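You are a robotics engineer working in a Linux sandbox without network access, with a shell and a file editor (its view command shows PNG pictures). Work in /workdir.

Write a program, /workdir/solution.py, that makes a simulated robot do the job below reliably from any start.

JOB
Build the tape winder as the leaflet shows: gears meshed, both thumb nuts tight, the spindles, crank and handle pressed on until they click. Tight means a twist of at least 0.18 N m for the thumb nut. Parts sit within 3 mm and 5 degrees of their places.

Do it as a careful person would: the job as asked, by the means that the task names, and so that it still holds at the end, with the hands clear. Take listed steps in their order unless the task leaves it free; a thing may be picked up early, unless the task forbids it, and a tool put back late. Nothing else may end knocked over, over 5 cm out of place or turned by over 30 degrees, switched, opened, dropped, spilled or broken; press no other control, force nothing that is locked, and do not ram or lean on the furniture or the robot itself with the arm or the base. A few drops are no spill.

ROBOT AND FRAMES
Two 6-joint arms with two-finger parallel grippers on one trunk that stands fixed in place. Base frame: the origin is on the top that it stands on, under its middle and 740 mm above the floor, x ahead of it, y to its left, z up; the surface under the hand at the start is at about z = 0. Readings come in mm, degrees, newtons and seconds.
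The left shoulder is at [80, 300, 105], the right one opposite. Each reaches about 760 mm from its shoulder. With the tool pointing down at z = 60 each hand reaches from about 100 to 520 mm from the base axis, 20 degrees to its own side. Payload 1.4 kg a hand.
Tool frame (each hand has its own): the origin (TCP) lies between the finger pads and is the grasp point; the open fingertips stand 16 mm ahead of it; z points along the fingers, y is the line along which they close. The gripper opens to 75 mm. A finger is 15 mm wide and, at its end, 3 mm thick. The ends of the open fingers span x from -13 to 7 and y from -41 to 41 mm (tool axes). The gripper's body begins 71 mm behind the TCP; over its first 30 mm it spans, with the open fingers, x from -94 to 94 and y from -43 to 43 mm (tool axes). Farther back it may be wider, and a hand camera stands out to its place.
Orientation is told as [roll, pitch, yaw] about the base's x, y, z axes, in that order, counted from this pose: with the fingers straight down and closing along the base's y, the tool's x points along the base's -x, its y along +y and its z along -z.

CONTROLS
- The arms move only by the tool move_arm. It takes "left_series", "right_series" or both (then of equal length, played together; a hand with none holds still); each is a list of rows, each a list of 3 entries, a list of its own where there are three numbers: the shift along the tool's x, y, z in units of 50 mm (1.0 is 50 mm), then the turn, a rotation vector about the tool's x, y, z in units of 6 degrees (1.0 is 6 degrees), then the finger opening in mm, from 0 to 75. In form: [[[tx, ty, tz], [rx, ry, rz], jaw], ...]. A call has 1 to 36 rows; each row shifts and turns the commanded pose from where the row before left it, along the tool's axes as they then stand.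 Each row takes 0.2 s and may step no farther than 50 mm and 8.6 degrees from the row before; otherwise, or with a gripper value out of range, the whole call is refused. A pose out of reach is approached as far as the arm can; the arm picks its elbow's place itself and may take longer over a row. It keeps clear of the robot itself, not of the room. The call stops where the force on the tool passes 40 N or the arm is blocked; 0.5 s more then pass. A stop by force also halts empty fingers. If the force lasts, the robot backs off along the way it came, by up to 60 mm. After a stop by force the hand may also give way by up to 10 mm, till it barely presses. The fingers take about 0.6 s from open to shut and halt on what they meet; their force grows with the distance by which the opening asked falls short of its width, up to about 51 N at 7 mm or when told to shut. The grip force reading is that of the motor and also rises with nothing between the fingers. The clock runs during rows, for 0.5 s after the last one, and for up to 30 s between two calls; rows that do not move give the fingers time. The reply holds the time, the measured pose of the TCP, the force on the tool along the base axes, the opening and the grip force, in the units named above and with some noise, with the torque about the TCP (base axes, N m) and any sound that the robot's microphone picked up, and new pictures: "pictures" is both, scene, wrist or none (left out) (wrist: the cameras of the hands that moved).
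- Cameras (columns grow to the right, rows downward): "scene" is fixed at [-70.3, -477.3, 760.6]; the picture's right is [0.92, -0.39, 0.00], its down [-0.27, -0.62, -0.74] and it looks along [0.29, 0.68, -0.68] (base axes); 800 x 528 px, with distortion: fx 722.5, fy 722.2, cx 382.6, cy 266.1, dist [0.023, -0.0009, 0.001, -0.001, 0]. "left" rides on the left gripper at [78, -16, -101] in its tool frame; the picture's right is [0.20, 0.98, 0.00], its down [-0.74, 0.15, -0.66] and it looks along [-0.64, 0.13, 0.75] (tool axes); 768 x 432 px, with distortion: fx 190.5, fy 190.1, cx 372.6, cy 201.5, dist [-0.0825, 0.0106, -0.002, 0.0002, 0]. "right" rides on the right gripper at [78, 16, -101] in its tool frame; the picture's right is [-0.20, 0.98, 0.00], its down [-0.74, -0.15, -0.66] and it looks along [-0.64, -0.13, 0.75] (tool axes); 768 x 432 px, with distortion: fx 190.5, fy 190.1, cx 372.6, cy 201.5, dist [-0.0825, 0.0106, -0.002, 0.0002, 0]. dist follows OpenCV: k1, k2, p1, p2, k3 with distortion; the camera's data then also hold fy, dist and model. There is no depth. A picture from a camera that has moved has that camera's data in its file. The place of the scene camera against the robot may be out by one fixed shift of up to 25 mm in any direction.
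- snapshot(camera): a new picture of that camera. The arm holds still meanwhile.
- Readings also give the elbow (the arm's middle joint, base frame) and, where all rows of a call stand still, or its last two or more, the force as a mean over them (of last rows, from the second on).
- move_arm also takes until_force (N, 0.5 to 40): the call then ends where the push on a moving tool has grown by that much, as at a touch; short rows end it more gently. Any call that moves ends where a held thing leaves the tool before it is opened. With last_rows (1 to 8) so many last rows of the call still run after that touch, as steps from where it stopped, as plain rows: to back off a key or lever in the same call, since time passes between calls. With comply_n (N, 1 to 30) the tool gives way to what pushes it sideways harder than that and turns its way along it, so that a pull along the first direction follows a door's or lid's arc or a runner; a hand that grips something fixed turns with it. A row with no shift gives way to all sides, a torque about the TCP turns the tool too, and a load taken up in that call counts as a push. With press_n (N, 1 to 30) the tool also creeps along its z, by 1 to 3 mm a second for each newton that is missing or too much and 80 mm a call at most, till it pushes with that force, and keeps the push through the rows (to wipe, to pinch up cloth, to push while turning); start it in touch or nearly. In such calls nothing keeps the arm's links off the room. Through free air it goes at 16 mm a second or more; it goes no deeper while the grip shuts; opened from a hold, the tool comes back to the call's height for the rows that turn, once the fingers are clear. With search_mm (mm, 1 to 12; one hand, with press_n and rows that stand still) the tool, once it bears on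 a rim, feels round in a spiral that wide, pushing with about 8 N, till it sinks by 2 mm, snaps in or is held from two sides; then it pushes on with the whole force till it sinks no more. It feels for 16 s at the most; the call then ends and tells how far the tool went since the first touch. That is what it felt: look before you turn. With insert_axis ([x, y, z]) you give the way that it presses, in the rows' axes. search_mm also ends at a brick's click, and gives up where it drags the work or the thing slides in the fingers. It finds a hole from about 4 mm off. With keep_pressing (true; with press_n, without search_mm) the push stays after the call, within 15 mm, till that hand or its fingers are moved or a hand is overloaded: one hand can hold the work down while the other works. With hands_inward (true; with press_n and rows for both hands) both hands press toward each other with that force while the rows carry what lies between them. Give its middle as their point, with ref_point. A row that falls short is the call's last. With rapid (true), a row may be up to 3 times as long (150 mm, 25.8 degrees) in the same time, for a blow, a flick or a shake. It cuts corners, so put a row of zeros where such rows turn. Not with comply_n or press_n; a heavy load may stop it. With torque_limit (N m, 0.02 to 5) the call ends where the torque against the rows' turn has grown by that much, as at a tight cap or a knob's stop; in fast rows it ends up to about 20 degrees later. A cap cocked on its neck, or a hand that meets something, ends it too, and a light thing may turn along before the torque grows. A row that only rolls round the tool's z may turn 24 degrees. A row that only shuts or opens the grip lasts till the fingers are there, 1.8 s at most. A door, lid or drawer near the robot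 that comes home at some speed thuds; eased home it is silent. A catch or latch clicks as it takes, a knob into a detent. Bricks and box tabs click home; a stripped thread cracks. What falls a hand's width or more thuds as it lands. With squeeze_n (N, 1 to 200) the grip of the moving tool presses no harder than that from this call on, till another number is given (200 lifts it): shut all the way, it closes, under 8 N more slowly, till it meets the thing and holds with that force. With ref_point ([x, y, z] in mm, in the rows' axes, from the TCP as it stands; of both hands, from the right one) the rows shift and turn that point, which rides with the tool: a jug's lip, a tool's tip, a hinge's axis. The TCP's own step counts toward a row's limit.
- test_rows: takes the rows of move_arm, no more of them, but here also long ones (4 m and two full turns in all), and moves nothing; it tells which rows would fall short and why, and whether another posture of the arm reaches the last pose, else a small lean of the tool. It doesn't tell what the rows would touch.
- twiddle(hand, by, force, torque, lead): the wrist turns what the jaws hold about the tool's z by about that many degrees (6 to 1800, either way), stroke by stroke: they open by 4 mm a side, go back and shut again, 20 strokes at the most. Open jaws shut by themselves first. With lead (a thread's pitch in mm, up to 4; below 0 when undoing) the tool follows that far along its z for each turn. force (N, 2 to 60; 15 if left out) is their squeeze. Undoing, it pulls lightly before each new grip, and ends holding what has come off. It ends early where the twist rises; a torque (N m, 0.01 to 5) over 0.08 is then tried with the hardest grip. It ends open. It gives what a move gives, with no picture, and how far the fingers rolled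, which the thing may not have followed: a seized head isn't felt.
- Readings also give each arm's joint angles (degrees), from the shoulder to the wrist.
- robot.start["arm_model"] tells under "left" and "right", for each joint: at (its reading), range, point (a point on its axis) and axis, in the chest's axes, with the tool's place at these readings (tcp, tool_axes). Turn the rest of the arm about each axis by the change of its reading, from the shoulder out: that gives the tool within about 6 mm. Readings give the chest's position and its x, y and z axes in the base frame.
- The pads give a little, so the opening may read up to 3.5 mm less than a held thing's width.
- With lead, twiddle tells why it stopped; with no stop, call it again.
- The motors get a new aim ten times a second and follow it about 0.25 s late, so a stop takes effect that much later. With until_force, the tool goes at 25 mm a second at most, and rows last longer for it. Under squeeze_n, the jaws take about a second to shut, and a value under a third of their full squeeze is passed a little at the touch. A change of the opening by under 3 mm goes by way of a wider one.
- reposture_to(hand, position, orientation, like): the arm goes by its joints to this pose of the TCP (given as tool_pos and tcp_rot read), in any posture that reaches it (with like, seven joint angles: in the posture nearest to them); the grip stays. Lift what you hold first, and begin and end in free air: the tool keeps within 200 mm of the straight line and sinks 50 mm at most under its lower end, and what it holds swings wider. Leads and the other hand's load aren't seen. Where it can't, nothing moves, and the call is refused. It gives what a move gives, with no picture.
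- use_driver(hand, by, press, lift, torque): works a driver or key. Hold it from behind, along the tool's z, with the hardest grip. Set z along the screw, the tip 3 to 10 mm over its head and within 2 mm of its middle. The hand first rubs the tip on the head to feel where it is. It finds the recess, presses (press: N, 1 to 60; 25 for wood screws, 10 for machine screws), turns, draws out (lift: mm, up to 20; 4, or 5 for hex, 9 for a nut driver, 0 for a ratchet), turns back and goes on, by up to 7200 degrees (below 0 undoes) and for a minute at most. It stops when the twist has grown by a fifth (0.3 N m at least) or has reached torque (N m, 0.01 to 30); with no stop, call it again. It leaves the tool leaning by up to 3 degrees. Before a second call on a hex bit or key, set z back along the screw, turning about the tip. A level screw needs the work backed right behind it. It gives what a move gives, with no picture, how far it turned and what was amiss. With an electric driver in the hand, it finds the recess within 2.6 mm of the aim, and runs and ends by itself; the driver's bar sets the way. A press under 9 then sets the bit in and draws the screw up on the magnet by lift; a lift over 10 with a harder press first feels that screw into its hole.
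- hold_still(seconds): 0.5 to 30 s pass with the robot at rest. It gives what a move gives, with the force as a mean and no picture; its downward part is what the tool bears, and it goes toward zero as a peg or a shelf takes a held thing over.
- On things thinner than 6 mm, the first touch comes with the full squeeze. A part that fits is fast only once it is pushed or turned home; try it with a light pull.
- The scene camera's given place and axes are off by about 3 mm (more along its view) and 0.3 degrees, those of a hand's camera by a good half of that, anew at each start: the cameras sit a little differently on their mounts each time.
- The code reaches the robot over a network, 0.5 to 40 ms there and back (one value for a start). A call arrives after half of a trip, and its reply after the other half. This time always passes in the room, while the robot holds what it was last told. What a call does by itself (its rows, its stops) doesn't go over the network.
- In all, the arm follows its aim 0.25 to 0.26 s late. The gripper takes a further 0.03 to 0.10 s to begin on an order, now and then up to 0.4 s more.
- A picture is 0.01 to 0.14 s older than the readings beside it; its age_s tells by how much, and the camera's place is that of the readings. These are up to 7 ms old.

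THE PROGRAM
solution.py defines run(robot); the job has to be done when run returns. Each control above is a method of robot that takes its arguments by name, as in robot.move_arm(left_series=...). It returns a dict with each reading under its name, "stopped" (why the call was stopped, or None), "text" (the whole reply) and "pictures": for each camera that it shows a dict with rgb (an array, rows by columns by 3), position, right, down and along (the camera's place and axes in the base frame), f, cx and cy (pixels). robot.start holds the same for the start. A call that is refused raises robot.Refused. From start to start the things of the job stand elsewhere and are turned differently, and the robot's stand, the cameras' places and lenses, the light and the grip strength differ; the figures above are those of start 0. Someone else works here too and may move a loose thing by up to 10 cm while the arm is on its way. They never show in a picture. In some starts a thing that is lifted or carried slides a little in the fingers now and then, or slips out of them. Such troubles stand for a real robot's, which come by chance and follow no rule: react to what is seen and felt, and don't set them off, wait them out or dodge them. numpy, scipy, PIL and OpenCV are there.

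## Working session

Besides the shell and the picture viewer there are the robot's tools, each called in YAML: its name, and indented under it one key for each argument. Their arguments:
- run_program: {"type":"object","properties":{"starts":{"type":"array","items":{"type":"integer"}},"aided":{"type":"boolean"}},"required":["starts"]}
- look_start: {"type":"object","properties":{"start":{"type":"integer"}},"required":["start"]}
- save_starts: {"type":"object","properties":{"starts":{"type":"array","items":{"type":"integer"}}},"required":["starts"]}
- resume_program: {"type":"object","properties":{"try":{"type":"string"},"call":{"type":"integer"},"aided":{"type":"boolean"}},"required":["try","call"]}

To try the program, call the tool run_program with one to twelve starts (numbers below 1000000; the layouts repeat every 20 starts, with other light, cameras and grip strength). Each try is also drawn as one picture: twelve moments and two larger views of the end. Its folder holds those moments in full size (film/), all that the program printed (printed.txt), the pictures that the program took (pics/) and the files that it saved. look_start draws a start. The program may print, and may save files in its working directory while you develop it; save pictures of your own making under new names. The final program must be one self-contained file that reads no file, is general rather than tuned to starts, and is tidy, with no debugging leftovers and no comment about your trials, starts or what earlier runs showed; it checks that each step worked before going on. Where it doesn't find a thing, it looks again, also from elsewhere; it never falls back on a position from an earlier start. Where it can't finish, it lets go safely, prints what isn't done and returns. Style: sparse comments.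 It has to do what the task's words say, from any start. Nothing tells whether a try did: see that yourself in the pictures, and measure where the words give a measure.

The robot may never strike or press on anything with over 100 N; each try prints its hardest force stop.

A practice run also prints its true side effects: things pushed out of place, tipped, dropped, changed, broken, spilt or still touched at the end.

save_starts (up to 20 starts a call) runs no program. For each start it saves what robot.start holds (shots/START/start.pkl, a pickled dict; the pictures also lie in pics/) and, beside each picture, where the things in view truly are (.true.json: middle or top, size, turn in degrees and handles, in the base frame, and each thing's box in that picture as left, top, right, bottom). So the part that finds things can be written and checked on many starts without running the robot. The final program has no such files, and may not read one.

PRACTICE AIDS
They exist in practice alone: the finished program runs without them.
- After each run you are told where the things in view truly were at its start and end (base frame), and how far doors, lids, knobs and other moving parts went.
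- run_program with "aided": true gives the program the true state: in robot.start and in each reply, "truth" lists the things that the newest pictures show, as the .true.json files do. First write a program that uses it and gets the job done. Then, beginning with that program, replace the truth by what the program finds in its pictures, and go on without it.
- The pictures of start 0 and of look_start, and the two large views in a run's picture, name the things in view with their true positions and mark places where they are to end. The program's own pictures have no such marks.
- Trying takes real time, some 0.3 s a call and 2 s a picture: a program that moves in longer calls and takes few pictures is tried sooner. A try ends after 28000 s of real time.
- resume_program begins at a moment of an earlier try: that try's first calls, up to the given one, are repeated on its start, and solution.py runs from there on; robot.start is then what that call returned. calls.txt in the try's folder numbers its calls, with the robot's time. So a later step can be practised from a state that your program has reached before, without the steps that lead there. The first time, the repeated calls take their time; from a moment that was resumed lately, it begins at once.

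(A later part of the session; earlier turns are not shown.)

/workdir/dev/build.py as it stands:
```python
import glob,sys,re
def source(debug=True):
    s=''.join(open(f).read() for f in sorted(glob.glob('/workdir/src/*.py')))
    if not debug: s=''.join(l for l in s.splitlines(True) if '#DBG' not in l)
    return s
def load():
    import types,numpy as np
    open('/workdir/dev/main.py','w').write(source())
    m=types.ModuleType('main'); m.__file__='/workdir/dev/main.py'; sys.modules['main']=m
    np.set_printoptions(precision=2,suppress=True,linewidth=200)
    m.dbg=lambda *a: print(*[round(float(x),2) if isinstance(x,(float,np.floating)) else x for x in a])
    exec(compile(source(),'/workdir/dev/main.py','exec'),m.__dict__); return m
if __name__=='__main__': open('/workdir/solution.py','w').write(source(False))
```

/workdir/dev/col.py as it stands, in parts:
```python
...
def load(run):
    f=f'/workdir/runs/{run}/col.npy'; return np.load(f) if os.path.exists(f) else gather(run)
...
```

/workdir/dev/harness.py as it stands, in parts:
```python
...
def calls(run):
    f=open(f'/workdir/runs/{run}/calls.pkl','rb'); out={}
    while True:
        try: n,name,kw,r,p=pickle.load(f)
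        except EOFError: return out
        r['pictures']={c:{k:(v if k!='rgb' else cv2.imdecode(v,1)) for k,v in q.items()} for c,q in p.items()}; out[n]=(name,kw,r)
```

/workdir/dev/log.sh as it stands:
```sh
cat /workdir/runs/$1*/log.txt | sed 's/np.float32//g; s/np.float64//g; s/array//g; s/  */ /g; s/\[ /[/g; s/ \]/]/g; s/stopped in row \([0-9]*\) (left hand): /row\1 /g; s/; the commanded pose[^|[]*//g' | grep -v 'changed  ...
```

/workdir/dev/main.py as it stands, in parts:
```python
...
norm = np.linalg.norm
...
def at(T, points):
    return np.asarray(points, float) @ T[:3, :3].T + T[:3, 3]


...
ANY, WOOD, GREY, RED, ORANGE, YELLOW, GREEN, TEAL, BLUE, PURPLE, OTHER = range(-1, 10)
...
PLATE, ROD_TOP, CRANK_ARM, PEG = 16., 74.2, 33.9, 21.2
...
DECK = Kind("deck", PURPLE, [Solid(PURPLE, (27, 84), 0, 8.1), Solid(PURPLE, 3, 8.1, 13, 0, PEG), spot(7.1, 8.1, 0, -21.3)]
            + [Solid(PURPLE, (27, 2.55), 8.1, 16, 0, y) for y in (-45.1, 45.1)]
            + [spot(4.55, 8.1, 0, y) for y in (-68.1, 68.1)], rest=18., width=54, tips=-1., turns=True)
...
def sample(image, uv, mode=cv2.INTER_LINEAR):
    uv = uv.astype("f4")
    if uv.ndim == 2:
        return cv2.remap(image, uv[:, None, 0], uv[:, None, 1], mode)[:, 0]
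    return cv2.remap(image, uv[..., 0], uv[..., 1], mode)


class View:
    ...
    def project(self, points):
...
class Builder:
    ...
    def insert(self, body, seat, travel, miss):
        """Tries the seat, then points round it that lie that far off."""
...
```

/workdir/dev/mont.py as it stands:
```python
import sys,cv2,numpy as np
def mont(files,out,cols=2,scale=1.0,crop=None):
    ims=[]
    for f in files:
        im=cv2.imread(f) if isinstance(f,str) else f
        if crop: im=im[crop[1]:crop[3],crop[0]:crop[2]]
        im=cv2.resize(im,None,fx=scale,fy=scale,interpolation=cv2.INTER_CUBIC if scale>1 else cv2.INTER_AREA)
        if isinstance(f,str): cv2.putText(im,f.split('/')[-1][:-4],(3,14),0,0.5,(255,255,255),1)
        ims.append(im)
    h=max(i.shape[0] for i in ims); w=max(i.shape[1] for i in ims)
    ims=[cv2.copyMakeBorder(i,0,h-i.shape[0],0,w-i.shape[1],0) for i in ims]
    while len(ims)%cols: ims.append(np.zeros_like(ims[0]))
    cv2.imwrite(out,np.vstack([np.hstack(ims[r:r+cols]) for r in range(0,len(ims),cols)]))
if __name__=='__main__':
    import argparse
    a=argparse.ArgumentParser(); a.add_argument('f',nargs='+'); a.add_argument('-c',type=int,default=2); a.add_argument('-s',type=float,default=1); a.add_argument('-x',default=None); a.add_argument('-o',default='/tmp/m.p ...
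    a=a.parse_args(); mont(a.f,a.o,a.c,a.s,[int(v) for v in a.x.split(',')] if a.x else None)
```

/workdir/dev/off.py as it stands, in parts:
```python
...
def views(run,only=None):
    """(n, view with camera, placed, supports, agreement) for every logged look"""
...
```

```bash
cd /workdir; cat runs/014_start41/printed.txt | tail; ls -la --time-style=full-iso runs/014_start4*/log.txt runs/014_start4*/start.pkl; sh dev/log.sh 014_start41 170 | grep -v "align\|at grip\|^ press\|^ pic\|^found" | tail -150
```

```text
bearing: it does not go on
bearing: it does not go on
crank gear: it does not go on
washer: it does not go on
-rw-r--r-- 1 agent agent   41907 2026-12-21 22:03:30.263667832 +0000 runs/014_start41/log.txt
-rw-r--r-- 1 agent agent 3262764 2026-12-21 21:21:00.811692616 +0000 runs/014_start41/start.pkl
-rw-r--r-- 1 agent agent   64316 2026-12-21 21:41:48.599680486 +0000 runs/014_start42/log.txt
-rw-r--r-- 1 agent agent 3262766 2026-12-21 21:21:01.761425453 +0000 runs/014_start42/start.pkl
 mesh [-0.91 3.2 6.03 0.38 0.28 15.75]
 mesh [-0.84 2.42 6.16 0.4 0.11 23.34]
 mesh [-0.92 1.97 6.19 0.03 0.08 31.74]
 mesh [-0.42 1.01 6.13 0.08 0.17 39.34]
 mesh [-0.8 0.88 5.88 -0.13 0.04 32.65]
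 mesh [-0.12 0.44 5.74 -0.41 0.01 24.65]
 mesh [0.48 -0.02 5.03 -0.66 -0.09 16.46]
 in [-0.59 0.22 0.22 -0.93 0.22 16.66]
 left at [-0.07 -0.05 -0.89 0.05 -0.02 16.91] 0.98 0.85
== placed double gear call 121 t=329.7 real=451
grip pillar 3.72 -119.43 0.0 [44.95 43.76 63.23 73.01 90. -74.47]
 above [0.1 0.09 -0.02] 0.98 0.85
 held 14.4 54.6 [-0.1 0.37 31.35] was [-0.13 0.49 31.35]
 in hand 14.4 [-0.66 0.33 30.76] [-0.91 0.9 119.79] 0.89 0.83
 over [-0.5 0.08 60.21 0.12 0.12 0.38] [0. 0.]
 in [-0.88 0.84 1.12 -0.11 -0.1 0.38]
 left at [0.12 0.3 -0.88 -0.11 0.09 0.38] 1.0 0.67
== placed pillar call 132 t=364.5 real=497
grip pillar 9.24 -45.17 16.0 [45.16 44.76 60.58 58.66 90. -0.01]
 above [-0.06 -0.06 -0.02] 0.89 0.5
 held 14.7 54.9 [4.24 0.39 31.63] was [4.33 0.37 31.59]
 in hand 14.7 [4.09 0.38 31.65] [6.84 -15.78 45.38] 0.56 0.81
 over [-0.19 -0.29 62.43 -0.14 0.15 0.05] [0. 0.]
 in [0.05 0.57 0.5 -0.06 0.02 0.18]
 left at [0.11 0.02 1.46 -0.09 -0.16 0.18] 0.97 0.73
== placed pillar call 142 t=399.1 real=546
grip deck 5.47 91.23 0.0 [-30.17 30.81 86.4 62.79 90. 61.07]
 above [-0.24 -0.32 -0.01] 0.77 0.77
 held 53.0 55.3 [-0.14 0.39 13.44] was [-0.17 0.36 13.42]
 in hand 53.0 [-0.43 0.5 14.14] [0.36 0.79 -90.19] 0.72 1.0
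 over [0.21 0.06 28.48 0.14 0. -0.04] [0. 0.]
 in [-1.24 0.22 -0.06 0.13 0.19 -0.05]
 left at [-0.14 0.3 -0.85 0.97 -0.11 -0.28] 0.64 0.62
== placed deck call 153 t=430.6 real=587
grip washer 6.41 -50.16 0.0 [50.15 33.4 82.67 63.93 90. -0.01]
gone thumb nut 9 0.13
 above [-0.23 0.22 -0.] 0.98 0.65
 held 21.7 55.3 [0.77 0.35 12.72] was [0.81 0.06 12.73]
 in hand 21.7 [1.05 0.44 12.82] [0.13 -0.09 50.49] 0.54 0.95
 over [-0.05 0.81 19.92 0.2 -0.13 -0.26] [0. 0.]
 in [0.05 1.02 16.32 0.1 -0.12 -0.26]
 in [-0.39 0.83 4. 0.33 0.26 -0.26]
 left at [-0.02 0.01 -1. 0.01 -0.16 -0.26] 0.95 0.51
== placed washer call 164 t=465.5 real=640
grip washer 8.81 -55.7 4.0 [55.69 40.81 69.83 65.36 90. -0.01]
 above [0.05 -0.13 0.02] 1.0 0.43
 held 21.9 55.4 [-0.31 0.33 13.89] was [-0.32 0.37 13.89]
yaw 7.3
 relocate washer [(0.37), (0.13), (0.42), (0.31), (0.0), (0.46)]
 in hand 21.9 [-0.89 0.47 15.89] [5.89 -11.5 55.79] 0.53 0.99
 over [0.42 0.2 20.37 0.04 -0.03 -0.01] [0. 0.]
 in [0.23 0.8 14.59 -0.06 -0.04 0.09]
 in [-0.19 1. 14.48 -0.07 0.06 0.17]
TROUBLE washer it does not go on
yaw 11.74
 in hand 21.9 [-1.18 0.34 16.14] [6.1 -11.91 55.78] 0.39 0.97
 over [0.22 -0.45 20.3 0.01 0.08 -0.08] [-0. 0.]
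 in [-0.39 -0.36 14.9 -0.08 0.11 -0.08]
 in [-2.6 -0.52 15.57 0.07 0.67 -0.26]
 over [-2.07 0.6 20.22 0.11 0.06 -0.18] [-1.6 -0.05]
 in [-1.11 0.72 14.25 0.16 -0.15 -0.22]
 in [-0.56 1.38 2.58 0.33 0.1 -0.05]
 left at [-0.07 0.05 -0.17 0.14 0.05 -0.05] 0.9 0.82
== placed washer call 185 t=523.3 real=828
grip thumb nut 0.07 -44.33 0.0 [44.32 42.48 67.61 69.92 90. -0.01]
 above [0.18 0.46 0.] 0.97 0.89
 held 24.6 55.2 [1.18 0.34 23.15] was [1.16 0.18 23.14]
 in hand 24.6 [0.97 0.35 23.2] [0.01 -0.07 44.5] 0.82 0.94
 over [-0.64 0.56 9.02 -0.08 0.22 0.04] [0. 0.]
 in [-1.08 0.49 6.62 -0.03 0.31 0.04]
 in [-0.45 -0.31 -0.26 -0.09 -0. -0.07]
 left at [0.03 -0.03 0.13 -0.14 -0.13 -0.07] 0.93 0.84
== placed thumb nut call 199 t=557.2 real=876
 nut [30.54 -68.12 66.83] 0.65 [0.48 -1.18 0.56] base [307.97 199.39] -0.41
 stroke 199.83 6.61 None [-0.11, -0.04, 0.12] [-2.0, 0.4, -0.7]
 nut [30.58 -68.07 66.12] 0.68 [-0.5 1.12 -1.38] base [308.24 200.19] -0.23
 stroke 198.7 5.92 None [-0.09, 0.04, 0.06] [2.9, -2.4, 2.5]
 nut [30.71 -68.07 65.27] 0.7 [0.69 0.61 -0.03] base [308.13 200.33] -0.14
 stroke 199.91 5.22 None [-0.06, -0.03, 0.08] [1.5, -2.0, 0.8]
 nut [30.78 -68.05 64.43] 0.69 [-0.96 0.92 -1.18] base [308.17 200.05] -0.22
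 stroke 198.89 4.53 None [0.04, 0.12, 0.06] [2.5, -1.0, 1.4]
 nut [30.83 -68.07 63.52] 0.69 [1.36 0.24 0.69] base [308.3 200.08] -0.23
 stroke 199.6 3.84 None [0.06, 0.27, 0.05] [4.3, -2.3, 1.3]
 nut [30.89 -68.01 62.69] 0.74 [0.17 0.46 -1.42] base [308.19 200.18] -0.21
 stroke 199.2 3.15 None [-0.09, 0.0, 0.09] [3.2, -2.3, 1.5]
 nut [30.86 -67.97 61.9] 0.59 [-1. 1.21 0.1] base [308.14 199.94] -0.32
 stroke 199.7 2.45 None [-0.07, -0.04, 0.07] [3.5, -1.2, 1.0]
 nut [30.88 -67.92 61.12] 0.64 [1.1 1.17 -0.84] base [308.14 200.41] -0.15
 stroke 199.1 1.76 None [0.0, 0.15, 0.08] [3.0, -2.1, 2.1]
 nut [30.9 -67.86 60.35] 0.62 [0.18 0.35 -0.11] base [308.39 200.46] -0.11
 stroke 199.31 1.07 None [-0.12, -0.04, 0.05] [0.8, -0.9, 0.7]
 nut [30.9 -67.78 59.34] 0.8 [-0.12 0.23 0.1] base [308.17 200.04] -0.26
 stroke 199.11 0.38 None [-0.13, -0.01, 0.1] [0.4, 1.0, 0.0]
 nut [30.94 -67.73 58.43] 0.74 [0.16 0.41 -0.44] base [308.29 199.9] -0.3
 [244 t=811.0] move_arm {'torque_limit': 0.12} row28 the torque grew by the amount asked[-0.6, 1.4, -0.4]
 stroke 188.11 -0.27 row28 the torque grew by the amount asked[-0.06, 0.06, -0.1] [-0.6, 1.4, -0.4]
== down call 245 t=812.1 real=1494
 nut [30.97 -67.63 57.84] 0.57 [0.83 1.48 -0.09] base [308.33 199.81] -0.39
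shut F [1.5, -1.3, -0.6] T [0.09, 0.03, -0.12] w 24.5 q6 36.83 lag6 -0.06 yaw 8.82 tool-rod [-1.21 -0.37 23.01]
 step0 F [-4.4, 1.5, -0.1] T [-0.18, -0.03, 0.18] w 24.5 q6 35.56 lag6 -1.85 yaw 7.22 tool-rod [-1.79 -1.49 22.78]
 step1 F [-3.4, 0.8, -0.3] T [0.24, 0.06, 0.17] w 24.5 q6 33.47 lag6 -2.46 yaw 4.92 tool-rod [-1.75 -1.51 22.78]
 base [307.5 198.57] -0.79 0.89
 step2 F [-1.8, 0.2, -0.4] T [0.22, 0.08, 0.2] w 24.5 q6 31.02 lag6 -2.81 yaw 2.37 tool-rod [-0.46 0.02 23.14]
 step3 F [-2.9, 0.6, -0.2] T [0.21, 0.05, 0.26] w 24.5 q6 28.52 lag6 -2.99 yaw -0.43 tool-rod [-0.51 0.1 23.06]
 base [308.44 198.94] -0.56 0.77
 step4 F [-5.4, 0.8, -0.5] T [0.28, 0.05, 0.41] w 24.5 q6 25.8 lag6 -3.16 yaw -3.1 tool-rod [-1.14 -0.09 23.1]
 step5 F [-4.4, 1.1, -0.3] T [0.17, 0.03, 0.35] w 24.5 q6 23.29 lag6 -3.31 yaw -5.9 tool-rod [-1.09 0.08 22.92]
 base [308.49 199.16] -0.5 0.76
 step6 F [-4.9, 0.3, 0.8] T [0.12, 0.01, 0.42] w 24.5 q6 20.88 lag6 -3.58 yaw -8.51 tool-rod [-0.8 0. 23.12]
 step7 F [-2.2, 0.8, 0.3] T [0.07, 0.07, 0.48] w 24.5 q6 18.29 lag6 -3.65 yaw -11.41 tool-rod [-0.84 0.07 23.13]
 base [308.68 199.33] -0.51 0.78
 step8 F [-0.7, 1.0, 0.9] T [0.05, 0.1, 0.51] w 24.5 q6 15.8 lag6 -3.77 yaw -14.2 tool-rod [-0.88 0.3 22.93]
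 step9 F [-1.1, 0.4, 1.7] T [0.13, 0.03, 0.52] w 24.5 q6 13.5 lag6 -4.12 yaw -16.8 tool-rod [-0.73 0.26 23.04]
 base [308.74 199.5] -0.55 0.72
 step10 F [3.7, -1.6, 2.6] T [-0.06, 0.08, 0.57] w 24.5 q6 11.16 lag6 -4.4 yaw -19.39 tool-rod [-0.75 0.27 23.32]
 step11 F [0.8, 0.3, 3.2] T [-0.01, 0.09, 0.6] w 24.5 q6 8.71 lag6 -4.6 yaw -22.19 tool-rod [-0.8 0.33 23.04]
 base [308.68 199.56] -0.51 0.8
 step12 F [0.5, 1.8, 0.4] T [0.01, 0.08, 0.63] w 24.5 q6 6.27 lag6 -4.79 yaw -24.96 tool-rod [-0.7 0.35 23.16]
open F [0.3, 0.3, 0.9] T [-0.06, 0.06, 0.07] w 40.2 q6 2.99 lag6 3.28 yaw -28.76 tool-rod [-1.24 0.09 23.4]
 base [308.4 199.54] -0.44 0.81
 base [308.18 199.71] -0.43 0.85
== tight call 262 t=852.9 real=1649
grip thumb nut 2.5 -130.05 0.0 [55.51 45.42 62.5 72.08 90. -74.54]
 above [0.17 -0.03 -0.] 0.9 0.84
 held 23.6 55.1 [0.02 0.35 23.25] was [0.1 -0.03 23.22]
 in hand 23.7 [-0.24 0.35 23.35] [-0.26 -0.41 129.87] 0.8 0.53
 over [0.51 0.21 8.81 0.04 0.31 0.07] [0. 0.]
 in [-0.8 0.09 -0.58 -0.06 0.31 -0.03]
 left at [-0. 0.13 -0.48 -0.08 -0.06 -0.03] 0.93 0.72
== placed thumb nut call 272 t=886.0 real=1727
 nut [30.3 68.21 67.11] 0.67 [1.34 -0.84 -1.15] base [309. 199.93] -0.53
 stroke 199.82 6.61 None [-0.05, 0.09, 0.08] [1.8, -0.4, 1.7]
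 nut [30.3 68.3 66.62] 0.72 [-1. 2.87 -0.58] base [308.8 200.4] -0.42
 stroke 199.41 5.91 None [-0.04, 0.14, 0.1] [3.7, -0.2, 1.6]
 nut [30.35 68.35 65.93] 0.78 [0.9 0.3 -0.51] base [308.78 200.21] -0.46
 stroke 200.03 5.22 None [0.07, 0.09, 0.05] [3.4, -0.6, 1.9]
 nut [30.35 68.37 65.13] 0.71 [1.14 -0.41 -0.81] base [308.88 200.39] -0.44
 stroke 199.81 4.53 None [-0.05, 0.15, 0.06] [3.4, -1.4, 2.7]
 nut [30.35 68.44 64.48] 0.73 [-1.89 -0.08 0.54] base [308.67 200.28] -0.44
 stroke 199.21 3.83 None [-0.1, 0.05, 0.12] [3.0, -0.1, 0.7]
 nut [30.38 68.46 63.8] 0.7 [1.73 0.17 -0.53] base [309. 200.17] -0.42
 stroke 199.42 3.14 None [-0.05, 0.1, 0.09] [3.5, -1.0, 2.7]
 nut [30.39 68.48 63.02] 0.66 [0.1 -0.01 -0.31] base [309.05 200.29] -0.45
 stroke 199.61 2.45 None [-0.07, -0.03, 0.04] [0.6, -1.1, 1.3]
 nut [30.42 68.55 62.23] 0.61 [-0.12 0.35 0.69] base [308.8 200.31] -0.39
 stroke 199.62 1.76 None [-0.04, 0.15, 0.06] [4.3, -0.8, 0.6]
 nut [30.43 68.57 61.44] 0.56 [-0.05 -0.21 -0.35] base [308.73 200.39] -0.44
 stroke 199.91 1.06 None [-0.12, 0.09, 0.07] [2.4, -1.6, 1.7]
 nut [30.34 68.6 60.54] 0.61 [-0.23 0.11 -0.66] base [308.69 200.15] -0.34
 stroke 200.31 0.37 None [0.0, 0.05, 0.07] [3.1, -1.9, 2.0]
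```

```bash
cd /workdir; tail -5 runs/014_start41/log.txt; python3 - <<'E'
import sys; sys.path.insert(0,'dev')
from harness import *
C=calls('014_start41')
for n in sorted(C)[-6:]:
    name,kw,r=C[n]; print(n,name,{k:v for k,v in kw.items() if 'series' not in k},len(kw.get('left_series',[])),r['time'],r['stopped'],r['left_grip_width'],r['left_force'])
E
ls -la --time-style=full-iso runs/014_start41/ov | tail -26 | awk '{print $7,$9}'; free -m; sh dev/log.sh 014_start41 170 | grep -v "align\|at grip\|^ press\|^ pic\|^found" | head -62
```

```text
  nut [30.43 68.57 61.44] 0.56 [-0.05 -0.21 -0.35] base [308.73 200.39] -0.44
  stroke 199.91 1.06 None [-0.12, 0.09, 0.07] [2.4, -1.6, 1.7]
   pic312 nu [-0.07  0.03 -0.07] deck1:0.5/0.8 crank5:0.4/0.0 washe12:0.4/0.0
  nut [30.34 68.6  60.54] 0.61 [-0.23  0.11 -0.66] base [308.69 200.15] -0.34
  stroke 200.31 0.37 None [0.0, 0.05, 0.07] [3.1, -1.9, 2.0]
310 move_arm {'pictures': 'none', 'torque_limit': 0.12} 30 1090.9 None 24.1 [2.4, -1.6, 1.7]
311 move_arm {'pictures': 'none'} 2 1092.9 None 40.3 [0.5, 0.1, -0.2]
312 move_arm {'pictures': 'wrist'} 32 1100.0 None 40.3 [3.8, -0.3, 1.0]
313 move_arm {'pictures': 'none', 'squeeze_n': 20} 2 1104.0 None 25.3 [0.6, -0.6, 0.2]
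314 move_arm {'pictures': 'none', 'torque_limit': 0.12} 30 1113.0 None 25.3 [3.1, -1.9, 2.0]
315 move_arm {'pictures': 'none'} 2 1114.1 None 40.2 [1.7, 0.3, 1.7]
21:42:38.379680002 234.jpg
21:43:54.659679260 238.jpg
21:45:03.975678587 242.jpg
21:46:03.519678008 246.jpg
21:46:19.064927877 249.jpg
21:46:37.668559553 251.jpg
21:46:56.504903433 253.jpg
21:47:15.736573341 255.jpg
21:47:36.175979450 257.jpg
21:47:58.121131024 259.jpg
21:48:18.295676698 261.jpg
21:48:30.303676581 262.jpg
21:48:45.071676437 263.jpg
21:48:56.375676327 266.jpg
21:49:21.719676081 268.jpg
21:49:47.627675829 272.jpg
21:50:02.859675681 275.jpg
21:51:26.119719720 279.jpg
21:52:43.023674124 284.jpg
21:54:00.627673370 288.jpg
21:55:16.317315232 292.jpg
21:56:32.323671895 296.jpg
21:57:48.496781773 300.jpg
21:58:55.813184016 304.jpg
22:00:10.851669771 308.jpg
22:01:53.188818448 312.jpg
               total        used        free      shared  buff/cache   available
Mem:            3987         372        3528          13         306        3615
Swap:              0           0           0
gone idler spindle 15 0.35
cal [0.34 -0.51 0.67 -1.9 0.89 -1.19] 4.64 [0.02 -0.38 0.34 0.4 0.47] [2.36 0.31 1.39] [-0.15 -0.31 -0.1] [-0.29 0.35 -0.2]
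== survey call 6 t=28.9 real=50
grip bearing 1.48 -57.23 0.0 [57.22 26.13 93.7 60.17 90. -0.01]
 above [0.52 -0.09 0.01] 1.0 0.47
 held 19.8 55.0 [0.97 0.34 16.49] was [0.82 -0.26 16.44]
 in hand 20.0 [0.9 0.33 16.55] [-0.42 0.36 57.87] 0.38 0.92
 over [-0.34 0.61 9.39 0.09 0.03 0.21] [0. 0.]
 in [-1.04 0.02 -0.2 -0. 0.42 0.21]
 left at [-0.04 0.03 0.06 0.04 -0.11 0.21] 1.0 0.6
== placed bearing call 17 t=66.3 real=96
grip bearing 0.72 -62.18 0.0 [62.17 38.18 74.75 67.06 90. -0.01]
 above [0.39 0.17 -0.01] 1.0 0.46
 held 20.6 54.7 [-0.08 0.37 15.87] was [0.02 0.46 15.86]
 in hand 20.6 [-0.13 0.35 16.14] [-0.23 0.02 62.36] 0.42 0.88
 over [-0.59 -0.1 9.28 -0.11 -0.12 0.1] [0. 0.]
 in [-1.09 0.28 -0.29 0.07 0. 0.1]
 left at [-0.02 -0.05 -0.37 -0.07 -0.06 0.1] 1.0 0.54
== placed bearing call 29 t=99.3 real=140
grip bearing 2.49 -146.0 0.0 [71.54 43.73 65.38 70.9 90. -74.46]
 above [0.44 -0.01 0.03] 0.96 0.49
 held 20.5 54.9 [-0.73 0.43 11.83] was [-0.04 0.38 11.83]
 in hand 20.5 [-0.85 0.42 11.67] [-1.11 0.27 146.16] 0.37 0.94
 over [-0.4 -0.26 11.23 -0.3 0.06 -0.01] [0. 0.]
 in [-0.16 -1.27 4.15 -0.45 0.04 -0.01]
 in [-0.69 -0.75 4.33 -0.32 0.2 -0.1]
 in [-0.17 -1.26 4.04 -0.39 0.12 -0.]
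TROUBLE bearing it does not go on
 in hand 20.5 [-0.89 0.41 12.34] [-1.5 0.41 146.16] 0.31 1.0
 over [0.42 0.24 9.44 -0.25 -0.31 0.17] [-0. 0.]
 in [-0.27 -0.57 4.44 -0.3 -0.22 0.06]
 in [0.42 0.16 3.95 -0.21 -0.18 0.26]
 in [0.1 0.15 4.04 -0.26 -0.09 0.26]
 over [-1.45 -0.02 9.51 0.01 0.05 0.05] [-1.6 -0.05]
 in [-2.14 -0.13 5.72 -0.04 0.13 0.05]
 in [-2.88 0.3 5.51 0.09 0.31 0.04]
 over [0.23 -2.1 8.8 0.18 0.14 0.04] [0.05 -1.6]
 in [-0.79 -1.59 5.6 0.18 0.36 0.04]
 in [-2.72 -0.94 5.65 0.44 0.94 0.01]
 over [1.71 0.52 10.1 0.06 0.19 0.14] [1.6 0.05]
 in [0.18 0.72 3.7 0.01 0.49 0.14]
 in [0.49 0.4 3.7 -0.08 0.45 0.14]
 in [-0.24 0.71 3.69 -0.04 0.58 0.13]
 over [-0.01 1.12 9.54 0.11 -0.13 -0.05] [-0.05 1.6]
 in [0.42 0.07 3.94 -0.12 -0.13 -0.04]
 in [0.52 0.28 4.24 -0.12 -0.13 -0.04]
 in [0.41 0.19 3.94 -0.03 -0.09 -0.05]
TROUBLE bearing it does not go on
 in hand 20.5 [-1.12 0.4 12.45] [-2.54 0.72 146.15] 0.31 0.93
 over [-0.54 -0.26 10.42 0.3 -0.14 -0.24] [-0. 0.]
 in [-0.11 -1.69 3.54 0.11 -0.16 -0.34]
 in [-0.73 -1.36 3.92 0.3 -0.04 -0.44]
 in [-0.22 -0.75 3.53 0.29 -0.04 -0.24]
 left at [0.08 -0.01 0.34 -0.25 -0.18 -0.24] 0.99 0.46
== placed bearing call 76 t=210.1 real=287
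grip spindle gear 0.07 17.99 0.0 [-18.01 16.32 103.55 60.13 90. -0.01]
 above [-0.31 0.29 -0.] 0.94 0.75
 held 10.5 55.0 [-0.15 0.44 38.09] was [-0.13 0.42 38.1]
 in hand 10.5 [0. 0.46 38.18] [0.23 0.53 -17.05] 0.94 0.92
 over [0.29 0.16 10.19 -0.08 0.16 -0.34] [0. 0.]
 in [-1.11 0.15 0.59 -0.01 0.34 -0.34]
 left at [-0.01 0.18 -0.13 0.04 -0.16 0.17] 0.9 0.71
```

```bash
cd /workdir; grep -n "at grip" runs/014_start41/log.txt | head -20; grep -n -A8 "^grip pillar" runs/014_start42/log.txt | head -24; ls runs/014_start42/ov | tr '\n' ' '; echo; ls runs/014_start41/ov | tr '\n' ' '; python3 - <<'E'
import pickle,numpy as np
s=pickle.load(open('/workdir/runs/014_start41/start.pkl','rb')); print(s['arm_model']['left']['range'])
E
```

```text
40:  at grip [-0.49  0.11 -1.16]
41:  at grip [-0.59  0.31 -0.66]
61:  at grip [ 0.88 -0.08 -1.13]
62:  at grip [ 0.58  0.21 -0.03]
83:  at grip [-0.21  0.8  -3.59]
84:  at grip [-0.49  2.09 -3.1 ]
85:  at grip [-0.05 -0.66  3.5 ]
188:  at grip [-0.67 -1.04 -1.08]
189:  at grip [ 0.53 -1.06  0.52]
208:  at grip [ 1.12 -0.61 -0.82]
209:  at grip [ 0.81 -0.81 -0.32]
242:  at grip [-0.04  0.37  0.1 ]
272:  at grip [-0.67 -0.11  0.57]
292:  at grip [ 0.18 -0.24  1.23]
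312:  at grip [-0.23  0.47 -0.92]
313:  at grip [-0.13  0.68 -0.12]
334:  at grip [-1.01 -0.16 -0.11]
357:  at grip [ 0.48 -0.95 -0.71]
406:  at grip [-0.33  0.81 -5.83]
407:  at grip [-0.43  1.18 -2.23]
182:grip pillar 1.92 18.16 0.0 [36.9  41.78 66.62 71.6  90.01 55.07]
183-   pic89 nu [-1.76  0.35 -0.24] 
184-  above [ 0.5  -0.13 -0.02] 0.9 0.69
185-  align [ 2.57 -1.19  2.79] [-0.66 -0.8   0.16]
186-  align [ 0.67 -0.19 -0.31] [-0.05 -0.08  0.1 ]
187-  at grip [ 1.19 -0.6   4.29]
188-   pic92 nu [-1.25  0.51  0.05] spind2:0.5/0.8
189-  held 14.7 55.6 [ 0.03  0.16 27.97] was [ 0.36  0.03 28.  ]
190-yaw 0.2
--
204:grip pillar 8.18 -47.47 12.0 [47.47 44.61 60.63 62.76 90.    0.  ]
205-   pic101 nu [-1.49  0.23 -0.15] 
206-  above [ 0.   -0.07  0.01] 0.83 0.67
207-  align [ 1.8  -1.18  3.55] [-0.6  -1.04 -0.06]
208-  align [1.   0.72 0.75] [-0.03  0.12  0.08]
209-  align [ 0.9  -0.78  0.65] [-0.03  0.12 -0.02]
210-  at grip [ 0.78 -0.45 -1.78]
211-  at grip [ 1.38 -1.12  1.31]
212-   pic106 nu [-1.09  0.02  0.24] 
001.jpg 002.jpg 003.jpg 004.jpg 005.jpg 006.jpg 007.jpg 011.jpg 013.jpg 016.jpg 017.jpg 021.jpg 023.jpg 027.jpg 028.jpg 033.jpg 035.jpg 040.jpg 041.jpg 045.jpg 047.jpg 053.jpg 054.jpg 062.jpg 064.jpg 070.jpg 075.jpg 076.jpg 078.jpg 080.jpg 088.jpg 089.jpg 092.jpg 094.jpg 100.jpg 101.jpg 106.jpg 108.jpg 112.jpg 113.jpg 117.jpg 120.jpg 128.jpg 164.jpg 197.jpg 203.jpg 237.jpg 265.jpg 275.jpg 306.jpg 335.jpg 
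001.jpg 002.jpg 003.jpg 004.jpg 005.jpg 006.jpg 007.jpg 011.jpg 013.jpg 017.jpg 018.jpg 022.jpg 024.jpg 029.jpg 030.jpg 035.jpg 037.jpg 043.jpg 070.jpg 076.jpg 077.jpg 081.jpg 083.jpg 087.jpg 088.jpg 091.jpg 093.jpg 098.jpg 102.jpg 103.jpg 106.jpg 108.jpg 121.jpg 122.jpg 126.jpg 128.jpg 132.jpg 133.jpg 136.jpg 138.jpg 142.jpg 143.jpg 147.jpg 149.jpg 153.jpg 154.jpg 157.jpg 159.jpg 164.jpg 165.jpg 167.jpg 169.jpg 174.jpg 185.jpg 186.jpg 192.jpg 194.jpg 199.jpg 202.jpg 206.jpg 210.jpg 214.jpg 218.jpg 222.jpg 226.jpg 230.jpg 234.jpg 238.jpg 242.jpg 246.jpg 249.jpg 251.jpg 253.jpg 255.jpg 257.jpg 259.jpg 261.jpg 262.jpg 263.jpg 266.jpg 268.jpg 272.jpg 275.jpg 279.jpg 284.jpg 288.jpg 292.jpg 296.jpg 300.jpg 304.jpg 308.jpg 312.jpg [[-148.0, 173.0], [-88.0, 118.0], [0.0, 0.0], [2.0, 175.0], [-88.0, 88.0], [2.0, 178.0], [-118.0, 118.0]]
```

```bash
cd /workdir; python3 dev/ovs.py 014_start42:113,117,120 014_start41:143,147,149 -b 200,40,560,260 -z 1.6 -c 3
```

```text
(no output)
```

View /tmp/m.png

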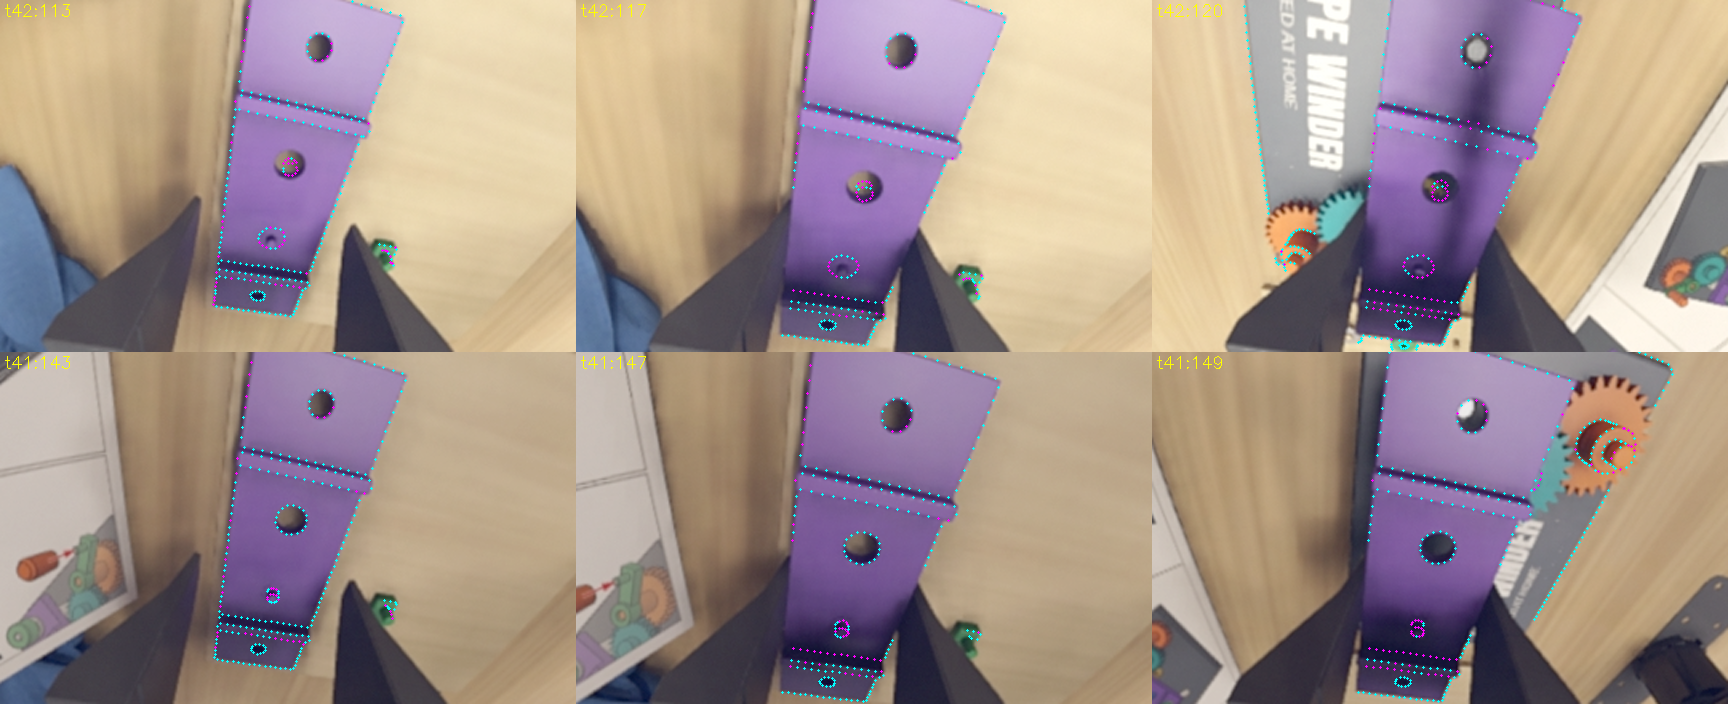

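```bash
cd /workdir; cat > /tmp/f.py <<'E'
import sys; sys.path.insert(0,'/workdir/dev')
from off import *
from main import *
import glob,os
a=np.arange(16)*np.pi/8
for p in sorted(glob.glob('/workdir/runs/0[01][04789]*/views.pkl')):
    run=p.split('/')[-2]; out=[]
    try:
      for v,pl,su,ag in views(run,list(range(1,150))):
        for o,T in pl.items():
            if o.kind is DECK and T[2,3]<25 and su.get(o):
                res=[]
                for y in (-PEG,PEG):
                    i,ou=(v.project(at(T,np.c_[r*np.cos(a),y+r*np.sin(a),0*a+8.1])) for r in (3,11))
                    if sample(v.free,ou).min()<1: res.append(np.nan); continue
                    res.append(np.mean(sample(v.labels,ou,cv2.INTER_NEAREST)==PURPLE)-np.mean(sample(v.labels,i,cv2.INTER_NEAREST)==PURPLE))
                out.append(f'{v.n}:{norm(T[:3,3]-v.eye):.0f}[{res[0]:.1f},{res[1]:.1f}]')
    except Exception as e: print(e)
    print(run,' '.join(x for x in out if 'nan,nan' not in x))
E
python3 /tmp/f.py
```

```text
009_start20 1:412[0.0,0.0] 5:260[nan,0.0] 6:391[0.0,0.0] 7:484[0.0,0.0] 12:474[0.0,nan] 14:375[0.0,nan] 28:306[0.0,0.0] 33:285[0.0,0.0] 34:158[1.0,0.0] 38:138[1.0,0.0]
009_start24 1:409[0.0,0.0] 5:253[nan,0.0] 6:394[0.0,0.0] 13:366[0.0,0.0] 17:369[0.0,0.0] 44:252[0.3,nan] 45:252[0.0,nan] 46:236[0.1,nan] 51:350[0.0,0.0] 55:364[0.0,0.0] 56:238[0.0,0.0] 58:218[0.0,0.0] 99:360[0.0,0.0] 103:365[0.0,0.0] 104:158[0.4,0.0] 107:137[0.1,0.0] 119:439[0.0,nan] 124:443[0.0,0.0]
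010_start41 1:418[0.0,0.0] 5:269[nan,0.0] 6:397[0.0,0.0] 12:347[0.0,0.0] 18:353[0.0,0.0]
010_start42 1:417[0.0,nan] 5:275[0.0,nan] 6:393[0.0,0.0] 28:347[nan,0.0] 35:352[nan,0.0] 48:263[0.0,nan] 49:239[0.0,nan] 54:330[0.0,0.0] 66:334[0.0,0.0] 75:335[0.0,0.0] 80:344[0.0,0.0] 81:239[0.0,0.0] 85:222[0.0,0.0] 92:387[nan,0.0] 103:366[0.0,0.0] 121:343[nan,0.0] 140:354[0.0,0.0] 147:368[0.0,0.0]
014_start41 1:416[0.0,0.0] 5:269[nan,0.0] 6:397[0.0,0.0] 6:417[0.0,0.0] 6:269[nan,0.0] 6:397[0.0,0.0] 24:349[0.0,nan] 29:356[0.0,0.0] 83:333[0.0,0.0] 87:344[0.0,0.0] 88:242[0.0,0.0] 91:224[0.0,0.0] 121:364[0.0,0.0] 128:383[0.0,nan] 132:367[0.0,nan] 138:311[0.0,0.0] 142:296[0.0,0.0] 143:160[1.0,0.0] 147:139[0.7,-0.1]
014_start42 1:419[0.0,nan] 5:276[0.0,nan] 6:394[0.0,0.0] 6:411[0.0,nan] 6:272[0.0,nan] 6:390[0.0,0.0] 23:347[nan,0.0] 27:352[nan,0.0] 47:331[0.0,0.0] 53:342[0.0,0.0] 54:240[0.0,0.0] 62:221[0.0,0.0] 88:352[nan,0.0] 94:378[nan,0.0] 100:362[nan,0.0] 108:315[0.0,0.0] 112:297[0.0,0.0] 113:160[0.0,1.0] 117:138[0.0,0.9]
```

```bash
cd /workdir; python3 - <<'E'
s=open('/tmp/f.py').read()
s=s.replace("res.append(np.mean(sample(v.labels,ou,cv2.INTER_NEAREST)==PURPLE)-np.mean(sample(v.labels,i,cv2.INTER_NEAREST)==PURPLE))",
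"ci,co=(sample(v.rgb,u).astype(float).mean(0)+5 for u in (i,ou)); res.append(np.log(co[2]/co[1])-np.log(ci[2]/ci[1]))").replace(":.1f",":.2f")
open('/tmp/f.py','w').write(s)
E
python3 /tmp/f.py
```

```text
009_start20 1:412[-0.50,-0.12] 5:260[nan,-0.07] 6:391[-0.48,-0.11] 7:484[0.05,-0.12] 12:474[-0.11,nan] 14:375[-0.22,nan] 28:306[-0.26,-0.11] 33:285[-0.31,-0.10] 34:158[0.76,-0.05] 38:138[0.70,-0.03]
009_start24 1:409[-0.47,-0.11] 5:253[nan,-0.06] 6:394[-0.46,-0.09] 13:366[-0.26,-0.08] 17:369[-0.45,-0.11] 44:252[0.25,nan] 45:252[-0.18,nan] 46:236[-0.18,nan] 51:350[-0.36,-0.05] 55:364[-0.33,-0.08] 56:238[-0.29,-0.09] 58:218[-0.25,-0.07] 99:360[-0.36,-0.08] 103:365[-0.32,-0.08] 104:158[0.39,-0.02] 107:137[-0.06,-0.03] 119:439[-0.31,nan] 124:443[-0.32,-0.08]
010_start41 1:418[-0.54,-0.08] 5:269[nan,-0.08] 6:397[-0.53,-0.14] 12:347[-0.33,-0.12] 18:353[-0.48,-0.12]
010_start42 1:417[-0.12,nan] 5:275[-0.10,nan] 6:393[-0.14,-0.23] 28:347[nan,-0.33] 35:352[nan,-0.19] 48:263[-0.06,nan] 49:239[-0.07,nan] 54:330[-0.08,-0.33] 66:334[-0.08,-0.32] 75:335[-0.09,-0.34] 80:344[-0.10,-0.30] 81:239[-0.08,-0.19] 85:222[-0.10,-0.21] 92:387[nan,-0.31] 103:366[-0.08,-0.38] 121:343[nan,-0.27] 140:354[-0.11,-0.31] 147:368[-0.11,-0.36]
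014_start41 1:416[-0.47,-0.11] 5:269[nan,-0.10] 6:397[-0.50,-0.13] 6:417[-0.03,-0.01] 6:269[nan,0.06] 6:397[-0.50,-0.13] 24:349[-0.36,nan] 29:356[-0.39,-0.06] 83:333[-0.38,-0.09] 87:344[-0.39,-0.09] 88:242[-0.28,-0.11] 91:224[-0.27,-0.09] 121:364[-0.37,-0.06] 128:383[-0.32,nan] 132:367[-0.35,nan] 138:311[-0.46,-0.12] 142:296[-0.47,-0.11] 143:160[0.67,-0.06] 147:139[0.61,-0.10]
014_start42 1:419[-0.12,nan] 5:276[-0.06,nan] 6:394[-0.14,-0.16] 6:411[-0.19,nan] 6:272[-0.00,nan] 6:390[-0.12,-0.38] 23:347[nan,-0.38] 27:352[nan,-0.40] 47:331[-0.10,-0.36] 53:342[-0.11,-0.29] 54:240[-0.08,-0.20] 62:221[-0.08,-0.18] 88:352[nan,-0.31] 94:378[nan,-0.30] 100:362[nan,-0.34] 108:315[-0.12,-0.33] 112:297[-0.13,-0.36] 113:160[-0.05,0.69] 117:138[-0.06,0.66]
```

```bash
cd /workdir; python3 - <<'E'
s=open('/tmp/f.py').read()
s=s.replace("ci,co=(sample(v.rgb,u).astype(float).mean(0)+5 for u in (i,ou)); res.append(np.log(co[2]/co[1])-np.log(ci[2]/ci[1]))",
"ci,co=(np.log(sample(v.rgb,u)+12.) for u in (i,ou)); res.append(np.median(norm(ci-co,axis=1)))").replace("(3,11)","(4.5,11)")
open('/tmp/f.py','w').write(s)
E
python3 /tmp/f.py
```

```text
009_start20 1:412[1.28,0.17] 5:260[nan,0.16] 6:391[1.38,0.17] 7:484[0.16,0.29] 12:474[0.19,nan] 14:375[1.69,nan] 28:306[1.56,0.11] 33:285[1.48,0.14] 34:158[1.08,0.16] 38:138[1.42,0.19]
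009_start24 1:409[1.21,0.17] 5:253[nan,0.09] 6:394[1.38,0.21] 13:366[0.98,0.20] 17:369[1.03,0.26] 44:252[1.50,nan] 45:252[1.25,nan] 46:236[0.98,nan] 51:350[1.67,0.20] 55:364[1.62,0.18] 56:238[2.08,0.12] 58:218[1.90,0.17] 99:360[1.62,0.18] 103:365[1.56,0.18] 104:158[1.66,0.10] 107:137[1.79,0.11] 119:439[0.86,nan] 124:443[1.00,0.18]
010_start41 1:418[1.21,0.11] 5:269[nan,0.16] 6:397[1.29,0.19] 12:347[1.07,0.27] 18:353[1.20,0.25]
010_start42 1:417[0.22,nan] 5:275[0.18,nan] 6:393[0.28,0.77] 28:347[nan,1.52] 35:352[nan,1.22] 48:263[0.14,nan] 49:239[0.14,nan] 54:330[0.24,1.73] 66:334[0.20,1.74] 75:335[0.28,1.69] 80:344[0.20,1.61] 81:239[0.19,1.98] 85:222[0.18,1.84] 92:387[nan,1.60] 103:366[0.18,1.44] 121:343[nan,1.69] 140:354[0.25,1.58] 147:368[0.20,1.58]
014_start41 1:416[1.17,0.13] 5:269[nan,0.19] 6:397[1.28,0.25] 6:417[0.17,0.02] 6:269[nan,0.05] 6:397[1.27,0.25] 24:349[1.40,nan] 29:356[1.51,0.26] 83:333[1.62,0.28] 87:344[1.64,0.22] 88:242[1.93,0.18] 91:224[1.80,0.20] 121:364[1.52,0.18] 128:383[1.69,nan] 132:367[1.68,nan] 138:311[1.48,0.10] 142:296[1.28,0.15] 143:160[1.31,0.16] 147:139[1.53,0.25]
014_start42 1:419[0.29,nan] 5:276[0.16,nan] 6:394[0.29,0.60] 6:411[0.47,nan] 6:272[0.02,nan] 6:390[0.24,1.19] 23:347[nan,1.62] 27:352[nan,1.57] 47:331[0.23,1.71] 53:342[0.23,1.67] 54:240[0.10,1.96] 62:221[0.20,1.79] 88:352[nan,1.76] 94:378[nan,1.73] 100:362[nan,1.82] 108:315[0.13,1.40] 112:297[0.22,1.36] 113:160[0.14,1.17] 117:138[0.19,1.48]
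```

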